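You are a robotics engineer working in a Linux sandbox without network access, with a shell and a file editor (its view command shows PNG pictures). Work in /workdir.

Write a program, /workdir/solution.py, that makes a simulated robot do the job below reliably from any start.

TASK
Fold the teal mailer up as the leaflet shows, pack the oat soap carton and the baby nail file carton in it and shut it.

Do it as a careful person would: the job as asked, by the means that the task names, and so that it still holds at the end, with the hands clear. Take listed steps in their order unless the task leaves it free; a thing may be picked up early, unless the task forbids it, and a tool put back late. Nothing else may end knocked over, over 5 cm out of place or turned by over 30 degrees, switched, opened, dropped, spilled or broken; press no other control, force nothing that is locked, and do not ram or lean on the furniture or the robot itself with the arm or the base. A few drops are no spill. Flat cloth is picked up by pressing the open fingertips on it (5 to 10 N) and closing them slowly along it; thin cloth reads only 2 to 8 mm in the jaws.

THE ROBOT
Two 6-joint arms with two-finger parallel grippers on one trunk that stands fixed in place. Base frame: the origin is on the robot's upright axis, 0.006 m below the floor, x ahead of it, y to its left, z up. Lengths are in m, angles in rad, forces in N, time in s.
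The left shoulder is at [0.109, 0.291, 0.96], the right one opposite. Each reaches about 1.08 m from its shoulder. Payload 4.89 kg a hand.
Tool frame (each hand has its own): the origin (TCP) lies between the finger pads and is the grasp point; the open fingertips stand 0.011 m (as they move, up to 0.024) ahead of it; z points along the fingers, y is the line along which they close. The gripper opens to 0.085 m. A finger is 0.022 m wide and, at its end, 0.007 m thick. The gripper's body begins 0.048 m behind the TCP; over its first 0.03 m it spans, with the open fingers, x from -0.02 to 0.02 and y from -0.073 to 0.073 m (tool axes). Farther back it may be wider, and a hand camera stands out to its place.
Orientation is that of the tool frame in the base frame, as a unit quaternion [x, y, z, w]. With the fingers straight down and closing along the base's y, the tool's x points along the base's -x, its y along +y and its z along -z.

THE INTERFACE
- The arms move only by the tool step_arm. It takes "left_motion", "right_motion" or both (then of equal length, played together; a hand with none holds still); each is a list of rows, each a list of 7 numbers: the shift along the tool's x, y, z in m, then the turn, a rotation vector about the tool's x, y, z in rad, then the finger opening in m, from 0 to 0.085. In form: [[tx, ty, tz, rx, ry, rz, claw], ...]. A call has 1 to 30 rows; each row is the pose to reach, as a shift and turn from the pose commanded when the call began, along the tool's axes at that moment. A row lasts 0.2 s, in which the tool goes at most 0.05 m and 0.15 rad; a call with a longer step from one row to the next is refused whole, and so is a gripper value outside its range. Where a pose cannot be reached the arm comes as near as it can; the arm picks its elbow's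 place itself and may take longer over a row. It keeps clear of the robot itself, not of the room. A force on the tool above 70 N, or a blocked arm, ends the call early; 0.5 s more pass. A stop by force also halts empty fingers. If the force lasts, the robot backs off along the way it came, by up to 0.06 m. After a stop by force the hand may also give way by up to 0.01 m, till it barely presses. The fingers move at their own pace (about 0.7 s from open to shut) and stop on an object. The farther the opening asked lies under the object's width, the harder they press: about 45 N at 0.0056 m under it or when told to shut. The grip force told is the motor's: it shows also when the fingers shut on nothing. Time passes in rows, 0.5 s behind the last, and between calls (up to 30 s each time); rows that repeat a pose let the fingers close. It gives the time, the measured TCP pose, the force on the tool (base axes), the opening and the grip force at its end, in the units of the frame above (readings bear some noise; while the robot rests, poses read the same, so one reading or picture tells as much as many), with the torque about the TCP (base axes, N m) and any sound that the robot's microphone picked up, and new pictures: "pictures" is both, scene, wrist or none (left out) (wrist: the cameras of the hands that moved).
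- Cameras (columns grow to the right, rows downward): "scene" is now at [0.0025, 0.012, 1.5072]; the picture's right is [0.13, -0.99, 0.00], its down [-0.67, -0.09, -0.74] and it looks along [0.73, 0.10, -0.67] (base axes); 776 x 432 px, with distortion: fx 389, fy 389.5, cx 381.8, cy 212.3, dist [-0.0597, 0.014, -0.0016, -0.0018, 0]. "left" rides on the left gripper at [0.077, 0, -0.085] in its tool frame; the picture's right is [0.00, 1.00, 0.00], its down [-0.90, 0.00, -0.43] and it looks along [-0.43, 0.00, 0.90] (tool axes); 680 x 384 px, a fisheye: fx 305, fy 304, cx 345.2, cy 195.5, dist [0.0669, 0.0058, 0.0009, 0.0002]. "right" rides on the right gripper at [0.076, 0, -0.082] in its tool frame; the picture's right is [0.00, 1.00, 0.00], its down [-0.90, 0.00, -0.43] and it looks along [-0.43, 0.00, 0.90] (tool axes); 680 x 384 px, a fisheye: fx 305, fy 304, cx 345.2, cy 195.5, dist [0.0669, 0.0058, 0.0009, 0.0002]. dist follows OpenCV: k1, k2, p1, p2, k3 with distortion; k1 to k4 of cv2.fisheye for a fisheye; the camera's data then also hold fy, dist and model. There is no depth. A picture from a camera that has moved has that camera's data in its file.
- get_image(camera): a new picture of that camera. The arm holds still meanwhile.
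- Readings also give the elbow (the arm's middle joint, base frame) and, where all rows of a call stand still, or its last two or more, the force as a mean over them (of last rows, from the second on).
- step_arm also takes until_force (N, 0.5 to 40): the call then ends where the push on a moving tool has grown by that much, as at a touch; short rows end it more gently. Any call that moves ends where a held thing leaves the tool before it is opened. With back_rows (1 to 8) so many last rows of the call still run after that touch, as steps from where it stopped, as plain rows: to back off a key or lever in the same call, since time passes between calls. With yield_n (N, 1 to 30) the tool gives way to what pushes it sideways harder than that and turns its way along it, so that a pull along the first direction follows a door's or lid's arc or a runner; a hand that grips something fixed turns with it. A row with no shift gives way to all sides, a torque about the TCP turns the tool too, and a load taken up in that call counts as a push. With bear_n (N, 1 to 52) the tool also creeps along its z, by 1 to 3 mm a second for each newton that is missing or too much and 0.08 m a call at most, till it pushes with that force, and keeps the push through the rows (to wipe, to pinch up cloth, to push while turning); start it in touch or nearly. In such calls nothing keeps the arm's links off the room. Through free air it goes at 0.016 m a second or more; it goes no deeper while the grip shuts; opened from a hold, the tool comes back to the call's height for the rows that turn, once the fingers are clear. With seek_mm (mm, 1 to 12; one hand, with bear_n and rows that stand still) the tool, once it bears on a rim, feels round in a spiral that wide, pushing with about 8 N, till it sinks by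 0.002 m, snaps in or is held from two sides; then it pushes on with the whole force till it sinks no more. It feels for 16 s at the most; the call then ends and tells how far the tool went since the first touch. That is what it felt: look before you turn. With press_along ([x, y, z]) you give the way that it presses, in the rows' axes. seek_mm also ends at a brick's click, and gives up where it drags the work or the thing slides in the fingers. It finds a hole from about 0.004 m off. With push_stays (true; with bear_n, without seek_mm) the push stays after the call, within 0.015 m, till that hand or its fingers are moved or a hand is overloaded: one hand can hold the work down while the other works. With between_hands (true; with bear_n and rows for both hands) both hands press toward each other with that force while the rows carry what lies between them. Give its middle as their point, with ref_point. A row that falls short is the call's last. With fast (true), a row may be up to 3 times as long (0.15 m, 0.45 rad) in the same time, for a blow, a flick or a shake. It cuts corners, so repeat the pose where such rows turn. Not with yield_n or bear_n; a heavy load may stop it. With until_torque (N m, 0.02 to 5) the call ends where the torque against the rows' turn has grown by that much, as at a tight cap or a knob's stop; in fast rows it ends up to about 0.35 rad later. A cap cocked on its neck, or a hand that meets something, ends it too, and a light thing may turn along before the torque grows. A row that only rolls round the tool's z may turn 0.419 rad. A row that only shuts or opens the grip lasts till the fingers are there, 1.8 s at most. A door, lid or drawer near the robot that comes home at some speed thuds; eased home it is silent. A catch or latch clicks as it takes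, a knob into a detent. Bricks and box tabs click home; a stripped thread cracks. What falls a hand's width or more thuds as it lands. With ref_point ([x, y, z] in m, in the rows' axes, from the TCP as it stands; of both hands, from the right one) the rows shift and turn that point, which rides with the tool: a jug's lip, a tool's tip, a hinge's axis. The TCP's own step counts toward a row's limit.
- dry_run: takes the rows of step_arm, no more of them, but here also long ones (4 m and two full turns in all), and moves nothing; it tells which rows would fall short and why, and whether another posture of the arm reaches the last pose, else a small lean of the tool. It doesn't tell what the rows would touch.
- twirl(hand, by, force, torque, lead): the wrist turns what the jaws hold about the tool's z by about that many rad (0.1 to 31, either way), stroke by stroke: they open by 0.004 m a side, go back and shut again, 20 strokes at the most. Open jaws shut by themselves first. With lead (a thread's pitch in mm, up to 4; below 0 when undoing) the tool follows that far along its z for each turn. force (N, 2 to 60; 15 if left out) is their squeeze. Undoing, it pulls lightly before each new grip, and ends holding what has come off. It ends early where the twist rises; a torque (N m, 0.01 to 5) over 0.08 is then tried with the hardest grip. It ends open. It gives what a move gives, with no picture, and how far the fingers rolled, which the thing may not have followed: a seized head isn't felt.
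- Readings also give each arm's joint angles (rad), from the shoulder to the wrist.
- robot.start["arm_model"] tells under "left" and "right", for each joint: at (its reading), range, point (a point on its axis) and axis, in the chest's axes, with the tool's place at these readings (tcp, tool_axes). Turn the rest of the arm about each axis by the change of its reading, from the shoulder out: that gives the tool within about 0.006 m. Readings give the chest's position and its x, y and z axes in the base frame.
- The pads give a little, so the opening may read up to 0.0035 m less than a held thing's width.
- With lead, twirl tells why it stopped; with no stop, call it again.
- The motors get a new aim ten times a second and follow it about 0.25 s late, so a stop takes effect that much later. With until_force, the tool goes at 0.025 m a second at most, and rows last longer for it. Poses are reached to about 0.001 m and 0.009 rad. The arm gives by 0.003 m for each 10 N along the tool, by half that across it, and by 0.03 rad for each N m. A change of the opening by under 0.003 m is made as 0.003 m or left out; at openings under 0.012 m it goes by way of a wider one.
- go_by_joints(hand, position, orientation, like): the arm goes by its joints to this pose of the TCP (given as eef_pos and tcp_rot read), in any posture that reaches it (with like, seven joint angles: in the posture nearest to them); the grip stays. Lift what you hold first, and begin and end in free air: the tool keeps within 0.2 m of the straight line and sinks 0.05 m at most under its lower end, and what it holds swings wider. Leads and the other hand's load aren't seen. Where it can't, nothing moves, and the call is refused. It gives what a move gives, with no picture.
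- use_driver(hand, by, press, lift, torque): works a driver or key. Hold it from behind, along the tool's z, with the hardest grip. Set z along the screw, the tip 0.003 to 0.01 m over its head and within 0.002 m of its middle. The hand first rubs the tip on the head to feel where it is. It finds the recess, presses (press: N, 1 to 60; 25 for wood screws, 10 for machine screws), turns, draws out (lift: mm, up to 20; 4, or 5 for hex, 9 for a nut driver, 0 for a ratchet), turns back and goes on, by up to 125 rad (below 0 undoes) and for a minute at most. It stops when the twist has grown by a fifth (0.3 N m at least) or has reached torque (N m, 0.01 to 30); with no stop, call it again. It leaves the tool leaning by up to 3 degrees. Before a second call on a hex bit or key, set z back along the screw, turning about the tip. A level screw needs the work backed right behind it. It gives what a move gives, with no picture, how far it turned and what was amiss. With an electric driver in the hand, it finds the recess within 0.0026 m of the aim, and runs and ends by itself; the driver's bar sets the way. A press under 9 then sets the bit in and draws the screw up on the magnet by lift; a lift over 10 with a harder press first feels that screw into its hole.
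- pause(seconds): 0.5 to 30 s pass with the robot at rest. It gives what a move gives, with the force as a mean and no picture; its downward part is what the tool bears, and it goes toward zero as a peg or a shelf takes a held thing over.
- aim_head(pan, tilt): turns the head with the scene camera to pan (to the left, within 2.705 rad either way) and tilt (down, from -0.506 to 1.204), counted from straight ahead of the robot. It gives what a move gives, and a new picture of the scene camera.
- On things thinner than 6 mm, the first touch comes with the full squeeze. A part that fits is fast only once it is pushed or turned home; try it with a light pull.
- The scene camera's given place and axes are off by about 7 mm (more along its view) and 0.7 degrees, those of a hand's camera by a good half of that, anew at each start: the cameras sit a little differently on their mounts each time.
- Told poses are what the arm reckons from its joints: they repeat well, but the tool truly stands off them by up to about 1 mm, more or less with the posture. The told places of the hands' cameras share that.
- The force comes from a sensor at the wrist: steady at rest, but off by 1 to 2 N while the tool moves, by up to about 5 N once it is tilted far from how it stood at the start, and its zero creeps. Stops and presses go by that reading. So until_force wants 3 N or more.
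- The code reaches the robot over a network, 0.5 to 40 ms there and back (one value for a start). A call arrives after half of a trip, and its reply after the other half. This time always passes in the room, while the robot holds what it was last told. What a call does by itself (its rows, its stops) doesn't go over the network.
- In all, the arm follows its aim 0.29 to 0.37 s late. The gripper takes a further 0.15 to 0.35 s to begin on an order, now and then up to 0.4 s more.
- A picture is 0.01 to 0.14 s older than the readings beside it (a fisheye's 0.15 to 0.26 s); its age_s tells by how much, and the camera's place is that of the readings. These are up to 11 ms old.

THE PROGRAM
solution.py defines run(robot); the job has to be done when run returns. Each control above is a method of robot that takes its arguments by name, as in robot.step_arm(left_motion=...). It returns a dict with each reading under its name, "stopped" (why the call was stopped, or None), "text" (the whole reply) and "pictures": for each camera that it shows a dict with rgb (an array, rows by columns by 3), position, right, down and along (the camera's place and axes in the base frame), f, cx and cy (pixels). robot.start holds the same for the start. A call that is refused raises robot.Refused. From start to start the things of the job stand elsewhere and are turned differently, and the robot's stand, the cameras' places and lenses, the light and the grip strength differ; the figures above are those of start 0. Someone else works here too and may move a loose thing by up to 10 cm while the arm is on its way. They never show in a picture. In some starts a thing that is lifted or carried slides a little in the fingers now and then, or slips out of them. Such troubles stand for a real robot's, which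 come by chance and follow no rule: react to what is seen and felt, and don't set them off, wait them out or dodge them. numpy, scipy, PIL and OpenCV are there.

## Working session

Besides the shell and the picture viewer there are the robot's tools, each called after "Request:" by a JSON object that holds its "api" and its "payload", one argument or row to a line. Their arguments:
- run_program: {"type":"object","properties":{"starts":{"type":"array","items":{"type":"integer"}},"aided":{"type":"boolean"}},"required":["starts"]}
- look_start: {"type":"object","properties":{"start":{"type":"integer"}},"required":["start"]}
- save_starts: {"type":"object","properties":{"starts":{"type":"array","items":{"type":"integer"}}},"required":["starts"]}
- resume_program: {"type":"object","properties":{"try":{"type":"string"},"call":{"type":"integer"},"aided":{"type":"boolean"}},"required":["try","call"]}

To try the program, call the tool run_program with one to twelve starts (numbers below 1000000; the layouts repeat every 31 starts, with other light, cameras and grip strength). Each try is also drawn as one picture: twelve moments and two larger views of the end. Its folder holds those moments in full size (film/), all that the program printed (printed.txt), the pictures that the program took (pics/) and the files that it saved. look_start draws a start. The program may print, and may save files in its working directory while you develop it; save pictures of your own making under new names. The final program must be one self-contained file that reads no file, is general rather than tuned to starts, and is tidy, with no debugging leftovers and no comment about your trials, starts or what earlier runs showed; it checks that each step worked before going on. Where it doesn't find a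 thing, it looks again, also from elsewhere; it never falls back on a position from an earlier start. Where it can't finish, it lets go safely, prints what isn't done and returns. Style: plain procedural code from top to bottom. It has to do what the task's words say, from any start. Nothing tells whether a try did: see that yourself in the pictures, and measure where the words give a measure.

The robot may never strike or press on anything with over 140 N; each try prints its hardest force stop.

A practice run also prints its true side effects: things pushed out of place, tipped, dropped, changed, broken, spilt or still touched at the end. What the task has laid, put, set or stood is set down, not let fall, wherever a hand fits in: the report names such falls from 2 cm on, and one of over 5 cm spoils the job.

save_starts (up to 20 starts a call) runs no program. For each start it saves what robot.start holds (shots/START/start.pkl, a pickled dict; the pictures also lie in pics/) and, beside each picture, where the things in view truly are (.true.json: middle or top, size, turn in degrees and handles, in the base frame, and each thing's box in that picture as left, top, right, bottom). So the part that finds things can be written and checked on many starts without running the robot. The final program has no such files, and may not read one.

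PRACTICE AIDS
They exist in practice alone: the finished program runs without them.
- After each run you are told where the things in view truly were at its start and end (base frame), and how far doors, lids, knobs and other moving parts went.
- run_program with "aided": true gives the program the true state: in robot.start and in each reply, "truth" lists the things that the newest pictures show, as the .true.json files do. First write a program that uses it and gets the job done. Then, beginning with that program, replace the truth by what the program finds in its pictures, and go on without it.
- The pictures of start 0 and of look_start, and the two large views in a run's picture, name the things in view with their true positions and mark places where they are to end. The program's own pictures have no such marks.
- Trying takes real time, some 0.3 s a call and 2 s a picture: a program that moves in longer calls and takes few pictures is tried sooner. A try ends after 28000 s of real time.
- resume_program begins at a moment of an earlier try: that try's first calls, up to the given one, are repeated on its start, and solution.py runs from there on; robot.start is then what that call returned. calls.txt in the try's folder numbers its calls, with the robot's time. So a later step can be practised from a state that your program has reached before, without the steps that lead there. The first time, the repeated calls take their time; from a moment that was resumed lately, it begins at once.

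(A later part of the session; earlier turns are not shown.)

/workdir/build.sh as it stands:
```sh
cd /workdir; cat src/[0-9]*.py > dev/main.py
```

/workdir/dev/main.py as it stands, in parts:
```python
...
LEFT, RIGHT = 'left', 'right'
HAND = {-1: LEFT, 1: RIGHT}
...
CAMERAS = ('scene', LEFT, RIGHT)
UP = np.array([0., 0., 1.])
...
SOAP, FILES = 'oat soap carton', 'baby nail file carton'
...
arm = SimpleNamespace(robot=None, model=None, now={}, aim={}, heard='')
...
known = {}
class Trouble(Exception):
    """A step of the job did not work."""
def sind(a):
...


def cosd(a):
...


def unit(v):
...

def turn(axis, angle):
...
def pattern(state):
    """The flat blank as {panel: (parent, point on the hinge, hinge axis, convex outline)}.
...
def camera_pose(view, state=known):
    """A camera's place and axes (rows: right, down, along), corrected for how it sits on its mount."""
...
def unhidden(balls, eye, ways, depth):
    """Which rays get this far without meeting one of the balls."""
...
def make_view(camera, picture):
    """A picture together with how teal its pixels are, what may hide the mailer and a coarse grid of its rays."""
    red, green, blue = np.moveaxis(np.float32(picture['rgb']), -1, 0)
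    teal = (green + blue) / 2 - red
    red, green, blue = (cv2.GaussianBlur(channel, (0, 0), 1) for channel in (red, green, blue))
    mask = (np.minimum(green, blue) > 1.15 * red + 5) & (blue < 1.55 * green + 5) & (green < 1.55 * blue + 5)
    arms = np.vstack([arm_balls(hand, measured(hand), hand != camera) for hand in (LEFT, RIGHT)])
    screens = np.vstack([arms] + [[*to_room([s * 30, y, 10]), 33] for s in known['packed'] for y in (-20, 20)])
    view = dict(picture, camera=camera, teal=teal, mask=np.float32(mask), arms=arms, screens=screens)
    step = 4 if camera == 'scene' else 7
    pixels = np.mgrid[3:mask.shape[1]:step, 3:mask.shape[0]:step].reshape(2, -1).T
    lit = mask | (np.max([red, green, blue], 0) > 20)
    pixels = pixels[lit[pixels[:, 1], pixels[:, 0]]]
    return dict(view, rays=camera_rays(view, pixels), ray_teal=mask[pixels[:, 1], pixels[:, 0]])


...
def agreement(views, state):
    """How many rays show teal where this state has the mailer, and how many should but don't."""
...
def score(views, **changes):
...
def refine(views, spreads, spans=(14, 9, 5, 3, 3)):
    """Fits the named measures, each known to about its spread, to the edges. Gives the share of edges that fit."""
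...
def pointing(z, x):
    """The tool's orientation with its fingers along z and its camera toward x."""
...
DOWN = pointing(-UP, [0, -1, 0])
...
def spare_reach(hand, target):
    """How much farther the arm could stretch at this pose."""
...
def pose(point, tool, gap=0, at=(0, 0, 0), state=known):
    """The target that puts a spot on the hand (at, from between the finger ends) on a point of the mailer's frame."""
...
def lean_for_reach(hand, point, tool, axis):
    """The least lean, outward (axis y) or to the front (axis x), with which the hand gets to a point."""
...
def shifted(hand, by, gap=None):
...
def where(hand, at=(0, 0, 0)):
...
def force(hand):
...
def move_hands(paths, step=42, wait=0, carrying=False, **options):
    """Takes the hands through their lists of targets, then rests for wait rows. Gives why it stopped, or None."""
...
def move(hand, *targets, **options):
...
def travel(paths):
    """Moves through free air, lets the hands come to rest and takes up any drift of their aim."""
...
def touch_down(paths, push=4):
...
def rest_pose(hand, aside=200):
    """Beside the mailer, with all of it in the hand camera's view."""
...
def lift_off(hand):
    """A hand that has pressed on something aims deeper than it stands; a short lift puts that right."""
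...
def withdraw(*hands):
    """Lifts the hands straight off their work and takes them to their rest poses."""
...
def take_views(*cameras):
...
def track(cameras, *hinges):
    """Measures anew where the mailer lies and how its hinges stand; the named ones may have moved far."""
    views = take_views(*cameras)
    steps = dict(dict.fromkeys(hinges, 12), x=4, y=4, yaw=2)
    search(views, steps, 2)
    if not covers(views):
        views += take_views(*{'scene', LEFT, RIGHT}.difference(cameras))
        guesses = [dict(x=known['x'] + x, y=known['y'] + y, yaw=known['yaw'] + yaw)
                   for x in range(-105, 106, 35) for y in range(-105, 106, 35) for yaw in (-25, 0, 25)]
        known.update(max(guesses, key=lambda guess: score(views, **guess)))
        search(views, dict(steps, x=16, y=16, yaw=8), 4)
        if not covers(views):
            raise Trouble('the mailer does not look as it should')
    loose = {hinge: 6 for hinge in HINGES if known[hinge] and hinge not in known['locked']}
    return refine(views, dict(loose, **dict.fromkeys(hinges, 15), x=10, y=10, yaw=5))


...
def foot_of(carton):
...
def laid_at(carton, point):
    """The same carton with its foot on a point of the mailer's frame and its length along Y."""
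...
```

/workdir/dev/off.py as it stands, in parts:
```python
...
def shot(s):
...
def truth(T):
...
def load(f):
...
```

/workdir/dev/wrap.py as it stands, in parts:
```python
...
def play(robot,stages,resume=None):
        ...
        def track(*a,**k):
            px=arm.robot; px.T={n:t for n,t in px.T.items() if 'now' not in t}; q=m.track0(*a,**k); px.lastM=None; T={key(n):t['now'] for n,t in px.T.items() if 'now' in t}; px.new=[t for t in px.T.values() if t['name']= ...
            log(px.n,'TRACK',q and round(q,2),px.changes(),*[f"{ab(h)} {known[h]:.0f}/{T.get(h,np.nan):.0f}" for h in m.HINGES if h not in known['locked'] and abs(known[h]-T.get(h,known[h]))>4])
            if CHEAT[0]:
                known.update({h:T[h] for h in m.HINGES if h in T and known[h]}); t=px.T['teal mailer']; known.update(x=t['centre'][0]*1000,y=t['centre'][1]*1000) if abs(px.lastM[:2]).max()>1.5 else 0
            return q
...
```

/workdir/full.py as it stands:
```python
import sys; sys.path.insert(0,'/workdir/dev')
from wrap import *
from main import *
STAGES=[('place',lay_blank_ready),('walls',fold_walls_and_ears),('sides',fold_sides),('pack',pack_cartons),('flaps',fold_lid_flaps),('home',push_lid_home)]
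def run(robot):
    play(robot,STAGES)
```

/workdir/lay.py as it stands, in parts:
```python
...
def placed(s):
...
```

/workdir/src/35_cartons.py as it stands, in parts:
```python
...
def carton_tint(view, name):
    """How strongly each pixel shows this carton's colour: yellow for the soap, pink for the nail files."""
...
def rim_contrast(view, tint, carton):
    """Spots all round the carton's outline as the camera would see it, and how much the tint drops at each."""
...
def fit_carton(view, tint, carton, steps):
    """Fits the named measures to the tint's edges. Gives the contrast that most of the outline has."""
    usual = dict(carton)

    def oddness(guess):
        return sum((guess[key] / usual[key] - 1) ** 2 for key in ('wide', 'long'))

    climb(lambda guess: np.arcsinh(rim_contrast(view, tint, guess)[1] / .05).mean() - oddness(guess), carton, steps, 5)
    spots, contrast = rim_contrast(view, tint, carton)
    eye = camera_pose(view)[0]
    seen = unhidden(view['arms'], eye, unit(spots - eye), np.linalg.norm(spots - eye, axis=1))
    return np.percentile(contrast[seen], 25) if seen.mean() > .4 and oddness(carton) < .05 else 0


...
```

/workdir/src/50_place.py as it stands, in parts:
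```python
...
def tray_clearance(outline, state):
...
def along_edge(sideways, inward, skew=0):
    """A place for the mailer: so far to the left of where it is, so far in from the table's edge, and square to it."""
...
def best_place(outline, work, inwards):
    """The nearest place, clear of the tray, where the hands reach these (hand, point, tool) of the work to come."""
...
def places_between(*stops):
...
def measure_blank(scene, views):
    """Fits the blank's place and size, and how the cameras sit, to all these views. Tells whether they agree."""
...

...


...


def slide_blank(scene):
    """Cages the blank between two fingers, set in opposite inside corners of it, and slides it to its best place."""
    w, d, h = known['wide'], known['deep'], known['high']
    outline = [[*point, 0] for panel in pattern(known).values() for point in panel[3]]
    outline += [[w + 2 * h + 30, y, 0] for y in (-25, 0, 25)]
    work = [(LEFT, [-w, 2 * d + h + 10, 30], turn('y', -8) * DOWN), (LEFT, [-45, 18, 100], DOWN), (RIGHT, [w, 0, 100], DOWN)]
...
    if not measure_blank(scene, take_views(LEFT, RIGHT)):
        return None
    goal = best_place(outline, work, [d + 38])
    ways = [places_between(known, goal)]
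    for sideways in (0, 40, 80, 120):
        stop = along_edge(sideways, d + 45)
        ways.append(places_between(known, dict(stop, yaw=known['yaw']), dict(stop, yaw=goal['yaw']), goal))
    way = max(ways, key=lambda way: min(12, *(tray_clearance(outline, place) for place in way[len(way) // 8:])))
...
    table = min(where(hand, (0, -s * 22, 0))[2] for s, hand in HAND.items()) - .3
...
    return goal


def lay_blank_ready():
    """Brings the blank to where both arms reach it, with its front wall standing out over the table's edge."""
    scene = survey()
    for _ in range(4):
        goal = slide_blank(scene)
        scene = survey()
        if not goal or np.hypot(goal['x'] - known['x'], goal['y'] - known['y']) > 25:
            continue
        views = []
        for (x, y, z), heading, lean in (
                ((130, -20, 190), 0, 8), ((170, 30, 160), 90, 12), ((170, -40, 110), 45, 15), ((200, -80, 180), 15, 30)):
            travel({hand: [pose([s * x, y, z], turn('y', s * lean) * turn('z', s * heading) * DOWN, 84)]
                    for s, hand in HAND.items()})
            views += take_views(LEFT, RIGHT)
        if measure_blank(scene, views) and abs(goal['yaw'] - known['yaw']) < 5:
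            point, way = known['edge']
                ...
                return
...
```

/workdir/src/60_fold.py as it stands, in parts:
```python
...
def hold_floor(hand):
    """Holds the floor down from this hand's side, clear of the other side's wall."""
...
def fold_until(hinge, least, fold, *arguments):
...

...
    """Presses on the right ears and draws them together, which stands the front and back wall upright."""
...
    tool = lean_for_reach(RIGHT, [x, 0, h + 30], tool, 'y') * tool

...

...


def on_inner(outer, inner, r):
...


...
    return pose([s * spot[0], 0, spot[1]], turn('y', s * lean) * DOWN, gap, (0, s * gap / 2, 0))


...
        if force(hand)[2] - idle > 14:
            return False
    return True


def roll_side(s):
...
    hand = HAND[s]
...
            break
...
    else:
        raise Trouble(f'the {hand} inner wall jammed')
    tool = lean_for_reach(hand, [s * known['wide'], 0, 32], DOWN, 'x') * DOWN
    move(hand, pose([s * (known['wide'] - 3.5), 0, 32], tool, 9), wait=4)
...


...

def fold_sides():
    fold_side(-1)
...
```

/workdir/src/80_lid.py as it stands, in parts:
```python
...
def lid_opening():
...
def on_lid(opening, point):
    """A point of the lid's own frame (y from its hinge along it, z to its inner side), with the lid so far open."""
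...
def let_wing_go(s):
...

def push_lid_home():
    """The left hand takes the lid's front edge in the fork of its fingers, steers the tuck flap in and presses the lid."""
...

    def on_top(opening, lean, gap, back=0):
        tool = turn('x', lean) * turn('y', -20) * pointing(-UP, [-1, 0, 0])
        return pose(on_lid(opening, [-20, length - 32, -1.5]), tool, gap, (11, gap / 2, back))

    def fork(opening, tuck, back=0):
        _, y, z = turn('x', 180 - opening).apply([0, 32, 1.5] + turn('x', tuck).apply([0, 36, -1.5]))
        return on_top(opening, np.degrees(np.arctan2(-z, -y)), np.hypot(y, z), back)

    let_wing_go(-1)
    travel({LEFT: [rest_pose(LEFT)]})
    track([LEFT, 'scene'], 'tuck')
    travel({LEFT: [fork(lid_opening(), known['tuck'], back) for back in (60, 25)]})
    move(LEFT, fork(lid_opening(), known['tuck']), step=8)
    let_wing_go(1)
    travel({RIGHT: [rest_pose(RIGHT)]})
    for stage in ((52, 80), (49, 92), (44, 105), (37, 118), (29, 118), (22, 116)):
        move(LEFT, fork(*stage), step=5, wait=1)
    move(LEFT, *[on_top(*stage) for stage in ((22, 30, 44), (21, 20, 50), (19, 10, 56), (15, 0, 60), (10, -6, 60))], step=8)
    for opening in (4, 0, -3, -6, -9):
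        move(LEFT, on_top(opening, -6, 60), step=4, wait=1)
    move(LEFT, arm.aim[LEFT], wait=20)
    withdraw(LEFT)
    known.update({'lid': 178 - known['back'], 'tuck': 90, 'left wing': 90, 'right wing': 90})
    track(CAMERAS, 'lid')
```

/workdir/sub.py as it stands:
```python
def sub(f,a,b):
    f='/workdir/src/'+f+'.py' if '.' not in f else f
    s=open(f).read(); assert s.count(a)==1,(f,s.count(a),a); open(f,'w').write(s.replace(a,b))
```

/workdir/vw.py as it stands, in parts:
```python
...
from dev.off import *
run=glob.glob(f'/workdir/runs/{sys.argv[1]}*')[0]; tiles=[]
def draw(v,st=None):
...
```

```bash
cd /workdir && python - <<'E'
from sub import sub
s=open('src/60_fold.py').read()
a=s.index('def roll_side'); b=s.index('def fold_sides')
s=s[:a]+'''def on_inner(outer, inner, r):
    """The spot (|X|, Z) on an inner wall, r from its hinge; the outer and the inner wall stand at these angles to the table."""
    length = known['high'] + 6.5
    return np.array([known['wide'] + length * cosd(outer) + r * cosd(inner) + 1.5 * sind(inner),
                     1.5 + length * sind(outer) + r * sind(inner) - 1.5 * cosd(inner)])


def upper_pad(s, spot, lean, gap):
    return pose([s * spot[0], 0, spot[1]], turn('y', s * lean) * DOWN, gap, (0, s * gap / 2, 0))


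def roll_inner_wall(s, stages):
    """One finger rolls the inner wall over the ears while the other backs the outer wall. Tells if it went freely."""
    hand, idle = HAND[s], force(HAND[s])[2]
    for inner, r, below in stages:
        spot = on_inner(90, inner, r)
        across = spot - [known['wide'] + 2.7, known['high'] - below]
        move(hand, upper_pad(s, spot, np.degrees(np.arctan2(across[1], -across[0])), np.hypot(*across)), step=5, wait=1)
        if force(hand)[2] - idle > 14:
            return False
    return True


def roll_side(s):
    """Rolls a side until its double wall stands between the pads. The first side needs the walls held upright."""
    hand = HAND[s]
    over = [(135, 46, 7), (150, 44, 13), (165, 42, 20), (180, 40, 21), (190, 39, 22)]
    down = [(200, 39, 23), (210, 38, 25), (220, 38, 27), (230, 38, 29), (240, 38, 30), (250, 38, 30)]
    for attempt in range(3):
        if not known['locked']:
            square_walls(11 + 3 * attempt)
        if not attempt:
            travel({hand: [upper_pad(s, on_inner(8, a, r), 46, 14) for a, r in ((45, 115), (20, 85), (24, 48))]})
            move(hand, *[upper_pad(s, on_inner(a, a + 28, 48), 54, min(60, 1.5 * a)) for a in range(16, 89, 8)], step=15)
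        if roll_inner_wall(s, down if attempt else over + down):
            break
        roll_inner_wall(s, down[2::-2] + over[-1:])
    else:
        raise Trouble(f'the {hand} inner wall jammed')
    tool = lean_for_reach(hand, [s * known['wide'], 0, 32], DOWN, 'x') * DOWN
    move(hand, pose([s * (known['wide'] - 3.5), 0, 32], tool, 9), wait=4)
    if not known['locked']:
        lift_off(RIGHT)
        hold_floor(RIGHT)
    move(hand, pose([s * (known['wide'] - 4.3), 0, 32], tool, 15), wait=2)


def seat_side(s):
    """The pads keep the tabs over their slots while the palm presses the ridge down. Tells whether they clicked."""
    hand, x, top = HAND[s], s * (known['wide'] - 3.5), known['high'] - 41

    def astride(depth, gap):
        return pose([x, 36, top - depth], turn('x', 38) * DOWN, gap)

    arm.heard, gap = '', 8.5
    move(hand, astride(-6, 15), *[astride(0, 15)] * 2, *[astride(0, gap)] * 4, step=10)
    x = where(hand)[0]
    for depth in range(12, 50, 4):
        push = np.linalg.norm(force(hand))
        gap = 12.5 if push > 40 else gap
        stopped = move_hands({hand: [astride(depth + 7 * (push > 62), gap)]}, step=6, wait=3 * int(push > 40))
        if stopped or push > 62 or arm.heard.count('click') > 1:
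            break
    move_hands({hand: [astride(0, gap)]}, wait=1)
    return 'click' in arm.heard


def fold_side(s):
    hand = HAND[s]
    fold_until(f'{hand} outer', 18, raise_side, s)
    roll_side(s)
    if not any(seat_side(s) for _ in range(3)):
        raise Trouble(f'the {hand} tabs did not click')
    move(hand, *[shifted(hand, 0 * UP, 30)] * 3, shifted(hand, [0, -36, 70], 30))
    withdraw(LEFT, RIGHT)
    known['locked'] += [f'{hand} {part}' for part in ('outer', 'top', 'inner', 'front ear', 'back ear')]
    known.update(dict.fromkeys(known['locked'], 90), front=88, back=88)
    track(CAMERAS, 'lid', 'left wing')


'''+s[b:]
open('src/60_fold.py','w').write(s)
sub('60_fold','def square_walls():','def square_walls(push):')
sub('60_fold',"    tool, x, h, push = pointing(-UP, [1, 0, 0]), known['wide'] + 2.2, known['high'], 11\n","    tool, x, h = pointing(-UP, [1, 0, 0]), known['wide'] + 2.2, known['high']\n")

s=open('src/50_place.py').read()
a=s.index('def slide_blank'); b=s.index('def lay_blank_ready')
s=s[:a]+'''def in_corner(stance, clear, z, place=known, gap=44):
    """A pad, so far clear of the card, in the inside corner between a side wall and an ear at this end."""
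    s, end, heading, lean = stance
    point = [s * (known['wide'] + 50 + 11 * sind(heading) + clear), end * (known['deep'] + 2 + 11 * cosd(heading) + clear), z]
    return pose(point, turn('z', s * end * heading) * turn('y', s * lean) * DOWN, gap, (0, -s * gap / 2, 0), place)


def corner_cost(stance):
    s, _, heading, lean = stance
    spare = min(spare_reach(HAND[s], in_corner(stance, 12, z)) for z in (0, 130))
    return 10 * max(0, 15 - spare) + lean + heading / 6


def slide_blank(scene):
    """Cages the blank between two fingers, set in opposite inside corners of it, and slides it to its best place."""
    w, d, h = known['wide'], known['deep'], known['high']
    outline = [[*point, 0] for panel in pattern(known).values() for point in panel[3]]
    outline += [[w + 2 * h + 30, y, 0] for y in (-25, 0, 25)]
    work = [(LEFT, [-w, 2 * d + h + 10, 30], turn('y', -8) * DOWN), (LEFT, [-45, 18, 100], DOWN), (RIGHT, [w, 0, 100], DOWN)]
    cages = [{hand: min(((s, s * end, heading, lean) for heading in (0, 45, 90) for lean in range(8, 45, 4)), key=corner_cost)
              for s, hand in HAND.items()} for end in (-1, 1)]
    cage = min(cages, key=lambda cage: sum(map(corner_cost, cage.values()))).items()
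    travel({hand: [in_corner((*stance[:3], max(22, stance[3])), 12, 125, gap=84)] for hand, stance in cage})
    if not measure_blank(scene, take_views(LEFT, RIGHT)):
        return None
    goal = best_place(outline, work, [d + 38])
    ways = [places_between(known, goal)]
    for sideways in (0, 40, 80, 120):
        stop = along_edge(sideways, d + 45)
        ways.append(places_between(known, dict(stop, yaw=known['yaw']), dict(stop, yaw=goal['yaw']), goal))
    way = max(ways, key=lambda way: min(12, *(tray_clearance(outline, place) for place in way[len(way) // 8:])))
    travel({hand: [in_corner(stance, 12, 20)] for hand, stance in cage})
    touch_down({hand: [in_corner(stance, 12, -20)] for hand, stance in cage})
    table = min(where(hand, (0, -s * 22, 0))[2] for s, hand in HAND.items()) - .3
    travel({hand: [in_corner(stance, 0, table, place) for place in [known, *way, goal, goal]]
            + [in_corner(stance, 8, z, goal) for z in (table + 3, 120)] for hand, stance in cage})
    return goal


'''+s[b:]
open('src/50_place.py','w').write(s)
E
sh build.sh; cat > t6.py <<'E'
from lay import *
for s in range(31):
    placed(s); goal={k:known[k] for k in ('x','y','z','yaw')}
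    st,T=shot(s); known.update(truth(T))
    cages = [{hand: min(((s, s * end, heading, lean) for heading in (0, 45, 90) for lean in range(8, 45, 4)), key=corner_cost) for s, hand in HAND.items()} for end in (-1, 1)]
    cage = min(cages, key=lambda cage: sum(map(corner_cost, cage.values())))
    print(s,'%.0f %.0f %.0f'%(known['x'],known['y'],known['yaw']),*[(c[1:],[int(spare_reach(h,t)) for t in (in_corner((*c[:3],max(22,c[3])),12,125,gap=84),in_corner(c,12,0),in_corner(c,8,120,goal))]) for h,c in cage.items()])
E
python t6.py
```

```text
0 777 300 -110 ((1, 0, 8), [35, 72, 173]) ((-1, 0, 8), [119, 97, 144])
1 728 -158 -135 ((-1, 0, 8), [60, 92, 247]) ((1, 0, 8), [333, 318, 152])
2 698 174 -65 ((1, 0, 8), [283, 284, 198]) ((-1, 0, 8), [156, 171, 223])
3 747 231 -110 ((1, 0, 8), [70, 101, 202]) ((-1, 0, 8), [191, 168, 182])
4 656 315 -77 ((1, 0, 8), [268, 286, 269]) ((-1, 0, 8), [151, 144, 194])
5 609 355 -38 ((1, 0, 8), [450, 454, 333]) ((-1, 0, 8), [22, 48, 191])
6 717 89 -115 ((1, 0, 8), [66, 94, 154]) ((-1, 0, 8), [302, 285, 243])
7 695 113 -83 ((1, 0, 8), [212, 219, 244]) ((-1, 0, 8), [249, 252, 288])
8 648 282 -46 ((1, 0, 8), [403, 400, 293]) ((-1, 0, 8), [70, 92, 191])
9 683 180 -85 ((1, 0, 8), [220, 234, 233]) ((-1, 0, 8), [231, 227, 237])
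10 776 308 -67 ((1, 0, 8), [190, 197, 160]) ((-1, 0, 8), [30, 35, 137])
11 709 -102 -97 ((1, 0, 8), [90, 92, 155]) ((-1, 0, 8), [353, 360, 312])
12 741 -43 -123 ((-1, 0, 8), [137, 168, 277]) ((1, 0, 8), [258, 243, 165])
13 708 298 -90 ((1, 0, 8), [168, 194, 222]) ((-1, 0, 8), [150, 137, 142])
14 747 135 -112 ((1, 0, 8), [57, 84, 234]) ((-1, 0, 8), [252, 232, 245])
15 642 232 -120 ((1, 0, 8), [139, 182, 309]) ((-1, 0, 8), [256, 234, 235])
16 673 286 -51 ((1, 0, 8), [357, 357, 333]) ((-1, 0, 8), [66, 85, 197])
17 696 79 -92 ((1, 0, 8), [170, 181, 221]) ((-1, 0, 8), [288, 286, 291])
18 695 365 -64 ((1, 0, 8), [269, 280, 247]) ((-1, 0, 8), [51, 53, 192])
19 715 195 -111 ((1, 0, 8), [94, 127, 274]) ((-1, 0, 8), [236, 216, 219])
20 671 29 -117 ((1, 0, 8), [92, 116, 187]) ((-1, 0, 8), [378, 360, 344])
21 742 99 -78 ((1, 0, 8), [185, 187, 192]) ((-1, 0, 8), [197, 206, 200])
22 770 117 -72 ((1, 0, 8), [185, 182, 135]) ((-1, 0, 8), [145, 157, 208])
23 719 112 -72 ((1, 0, 8), [234, 232, 187]) ((-1, 0, 8), [192, 204, 225])
24 665 49 -56 ((1, 0, 8), [337, 323, 223]) ((-1, 0, 8), [203, 234, 333])
25 625 153 -66 ((1, 0, 8), [354, 354, 282]) ((-1, 0, 8), [235, 248, 272])
26 789 115 -43 ((1, 0, 8), [274, 255, 189]) ((-1, 0, 8), [13, 49, 189])
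27 792 249 -49 ((1, 0, 8), [252, 244, 156]) ((-1, 45, 20), [19, 40, 201])
28 737 194 -114 ((1, 0, 8), [65, 97, 189]) ((-1, 0, 8), [223, 201, 192])
29 656 200 -66 ((1, 0, 8), [321, 326, 248]) ((-1, 0, 8), [183, 194, 231])
30 729 426 -107 ((1, 0, 8), [74, 115, 232]) ((-1, 0, 8), [59, 34, 95])
```

```bash
cd /workdir && python - <<'E'
from sub import sub
sub('20_camera','''    lit = mask | (np.max([red, green, blue], 0) > 20)
    pixels = pixels[lit[pixels[:, 1], pixels[:, 0]]]
''','''    lettering = cv2.morphologyEx(np.uint8(mask), cv2.MORPH_CLOSE, np.ones((step | 1, step | 1))) > 0
    telling = mask | ((np.max([red, green, blue], 0) > 20) & ~lettering)
    pixels = pixels[telling[pixels[:, 1], pixels[:, 0]]]
''')
s=open('src/80_lid.py').read()
s=s[:s.index('def push_lid_home')]+'''def on_top(opening, lean, gap, back=0):
    """The left hand with its rear finger on the lid and its other finger out beyond the lid's front edge."""
    tool = turn('x', lean) * turn('y', -20) * pointing(-UP, [-1, 0, 0])
    return pose(on_lid(opening, [-20, 2 * known['deep'] - 35.1, -1.5]), tool, gap, (11, gap / 2, back))


def steer_tuck_flap_in():
    """The left hand takes the lid's front edge in the fork of its fingers and bends the flap in behind the front wall."""
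    def fork(opening, tuck, back=0):
        _, y, z = turn('x', 180 - opening).apply([0, 32, 1.5] + turn('x', tuck).apply([0, 36, -1.5]))
        return on_top(opening, np.degrees(np.arctan2(-z, -y)), np.hypot(y, z), back)

    let_wing_go(-1)
    travel({LEFT: [rest_pose(LEFT)]})
    track([LEFT, 'scene'], 'tuck')
    travel({LEFT: [fork(lid_opening(), known['tuck'], back) for back in (60, 25)]})
    move(LEFT, fork(lid_opening(), known['tuck']), step=8)
    let_wing_go(1)
    travel({RIGHT: [rest_pose(RIGHT)]})
    for stage in ((52, 80), (49, 92), (44, 105), (37, 118), (29, 118), (22, 116)):
        move(LEFT, fork(*stage), step=5, wait=1)
    move(LEFT, *[on_top(*stage) for stage in ((22, 30, 44), (21, 20, 50), (19, 10, 56), (15, 0, 60))], step=8)


def shut_lid():
    """Presses the lid home and looks from low beside it, where a gap or a flap left outside would show."""
    steer_tuck_flap_in()
    for beyond in (9, 14, 20):
        move(LEFT, *[on_top(opening, -6, 60) for opening in (10, 4, 0, -beyond)], step=3, wait=15)
        withdraw(LEFT)
        travel({LEFT: [pose([-200, 20, 50], turn('y', -55) * DOWN, 84)]})
        known.update({'lid': 180 - known['back'], 'tuck': 90, 'left wing': 90, 'right wing': 90})
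        views = track(CAMERAS, 'lid')
        travel({LEFT: [rest_pose(LEFT)]})
        if max(score(views, tuck=tuck) for tuck in range(-15, 61, 15)) > 1.05 * score(views):
            raise Trouble('the tuck flap stayed outside')
        if lid_opening() < 4:
            return
        travel({LEFT: [on_top(lid_opening() + 10, -6, 60, back) for back in (40, 0)]})
    raise Trouble('the lid does not stay shut')


'''
open('src/80_lid.py','w').write(s)
sub('40_motion',"    return refine(views, dict(loose, **dict.fromkeys(hinges, 15), x=10, y=10, yaw=5))","    refine(views, dict(loose, **dict.fromkeys(hinges, 15), x=10, y=10, yaw=5))\n    return views")
sub('40_motion','''the named ones may have moved far."""''','''the named ones may have moved far. Gives the views."""''')
sub('90_run','push_lid_home','shut_lid')
sub('full.py','push_lid_home','shut_lid')
sub('dev/wrap.py',"q and round(q,2)","'%.2f'%np.divide(*m.agreement(q,known)[::-1])")
E
sh build.sh; cp full.py solution.py; python vw.py 052_start1 -252 -254 -284 -253; ls runs/052_start1/v25*
```

```text
runs/052_start1/v252.pkl
runs/052_start1/v253.pkl
runs/052_start1/v254.pkl
runs/052_start1/v259.pklTraceback (most recent call last):
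  File "/workdir/vw.py", line 12, in <module>
    v,T=load(f'{run}/v{abs(int(n)):03d}.pkl'); im=draw(v) if int(n)>0 else v['rgb'].copy()
        ~~~~^^^^^^^^^^^^^^^^^^^^^^^^^^^^^^^^^
  File "/workdir/dev/off.py", line 19, in load
    d=pickle.load(open(f,'rb')); arm.now=d['now']; arm.model=d['model']; known.clear(); known.update({'packed':[],'locked':[],**d['known']})
                  ~~~~^^^^^^^^
FileNotFoundError: [Errno 2] No such file or directory: '/workdir/runs/052_start13/v252.pkl'
```

View /workdir/a.png

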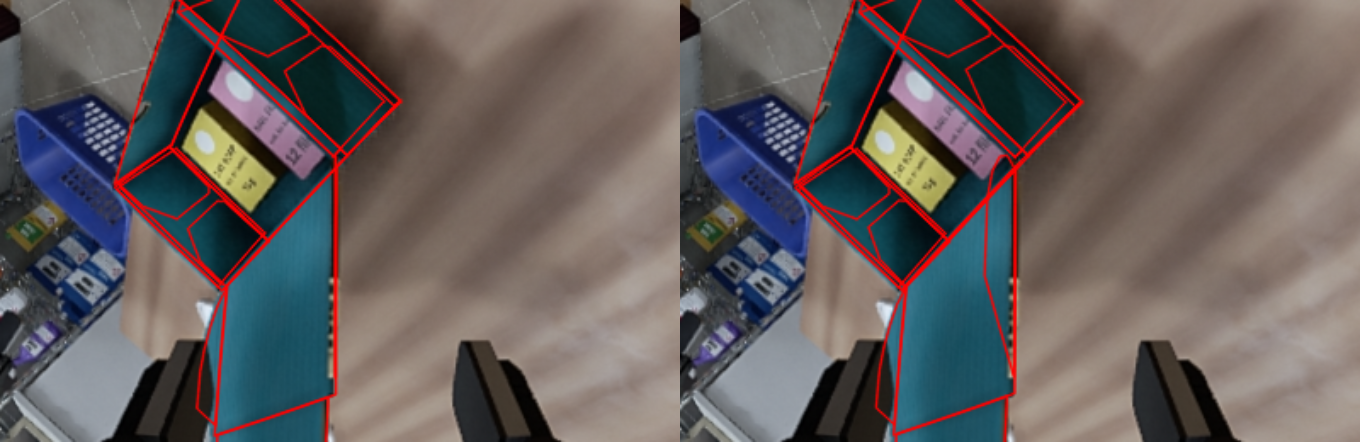

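```bash
cd /workdir && sed -i "s|run=glob.glob(f'/workdir/runs/{sys.argv\[1\]}\*')\[0\]|run=sorted(glob.glob(f'/workdir/runs/{sys.argv[1]}*'))[0]|" vw.py && python vw.py 052_start1 -237 -254; sed -n '/^236 /,/^260 /p' runs/052_start1/log.txt | cut -c1-160
```

```text
236 reach_round:1111 r[454.1 43.3 9.8] F[0.1 -0.5 0.5] g63.6/0.0 
SLID [0.2 0. 0.2]
238 grip_lightly:1121 r[454.1 43.3 6.3] F[0. -0.5 0.6] g45.6/0.1 
239 grip_lightly:1121 r[454.1 43.3 6.2] F[0. -0.6 0.5] g44.8/0.1 
240 grip_lightly:1121 r[454.1 43.3 6.2] F[-0. -0.5 0.5] g44.8/0.2 
241 grip_lightly:1121 r[454.1 43.3 6.2] F[-0. -0.5 0.5] g44.8/0.0 
242 grip_lightly:1121 r[454.2 43.3 6. ] F[-0. -0.5 0.5] g43.5/0.1 
243 grip_lightly:1121 r[454.1 43.3 6. ] F[-0. -0.5 0.5] g43.5/0.0 
244 grip_lightly:1121 r[454.1 43.3 6. ] F[0. -0.6 0.6] g43.5/0.0 
245 grip_lightly:1121 r[454.1 43.3 5.9] F[0. -0.6 0.6] g42.8/0.1 
246 grip_lightly:1121 r[454.1 43.3 5.9] F[0. -0.5 0.6] g42.8/0.0 
247 grip_lightly:1121 r[454.1 43.3 5.9] F[0.1 -0.6 0.6] g42.8/0.1 
248 grip_lightly:1121 r[454.1 43.3 5.8] F[0.1 -0.6 0.6] g42.0/1.4 
249 grip_lightly:1121 r[454.1 43.3 5.8] F[0.1 -0.6 0.7] g42.0/0.2 
250 grip_lightly:1121 r[454.2 43.3 5.7] F[0.1 -0.7 0.7] g41.6/2.3 
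251 carry_in:1143 r[199.9 -1.1 38.1] F[0.2 -0.7 0.2] g41.6/2.1 file[200.4 -0.7 45.3 0.1 0. ]
253 TRACK 0.85 M[-1.5 -1.2 -0.2 0.3 0. ] lt 90/85 li 90/95 rt 90/85 ri 90/94
SLID None
255 carry_in:1151 r[-29.1 0.6 73.1] F[0.8 -1.1 -0.3] g41.6/2.1 file[-28.9 0.8 80.3 0.3 2. ]
256 carry_in:1153 r[-29.4 0.9 5.3] F[0.5 -0.5 0.7] g41.6/1.4 file[-28.9 0.8 12.3 0.3 2. ]
257 pack_carton:1178 r[-27.9 0.3 36.3] F[0.7 -1.3 0.7] g50.3/0.1 
258 look_inside:1038 r[0.1 19.5 125.2] F[0.9 -0.8 0.5] g84.4/0.0 
FIND right baby [-29.7 5.4] w44.0 [3.7 0.3 -0.4 2. 6.8]
260 withdraw:623 r[199.9 -80.4 180.6] F[0.2 -1.6 -0.1] g84.4/0.1 
```

View /workdir/a.png

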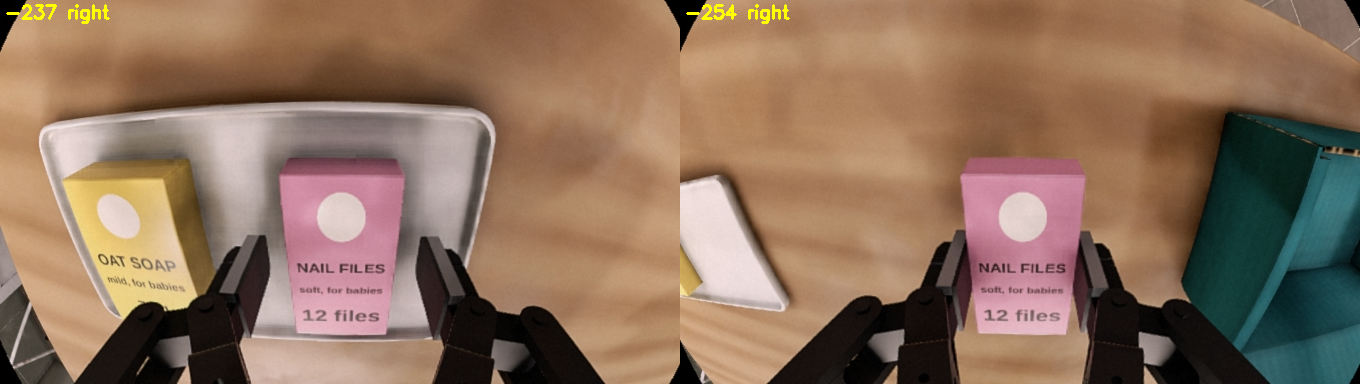

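```bash
cd /workdir && cat > t6.py <<'E'
from dev.off import *
v,T=load('runs/052_start1/v254.pkl'); t=T[FILES]
c=laid_at(dict(wide=42,long=79,high=18),[200,0,36]); tint=carton_tint(v,FILES)
print(fit_carton(v,tint,c,dict(x=4,y=4,z=4)),foot_of(c))
spots,con=rim_contrast(v,tint,c); eye=camera_pose(v)[0]
seen=unhidden(v['arms'],eye,unit(spots-eye),np.linalg.norm(spots-eye,axis=1)); print(seen.mean(),np.percentile(con[seen],25))
E
python t6.py; sed -i 's/seen.mean() > .4 /seen.mean() > .25 /' src/35_cartons.py; sh build.sh; python t6.py
```

```text
0.41077775 [199.3  -0.1  36.2]
0.41 0.41077775
0.41077775 [199.3  -0.1  36.2]
0.41 0.41077775
```

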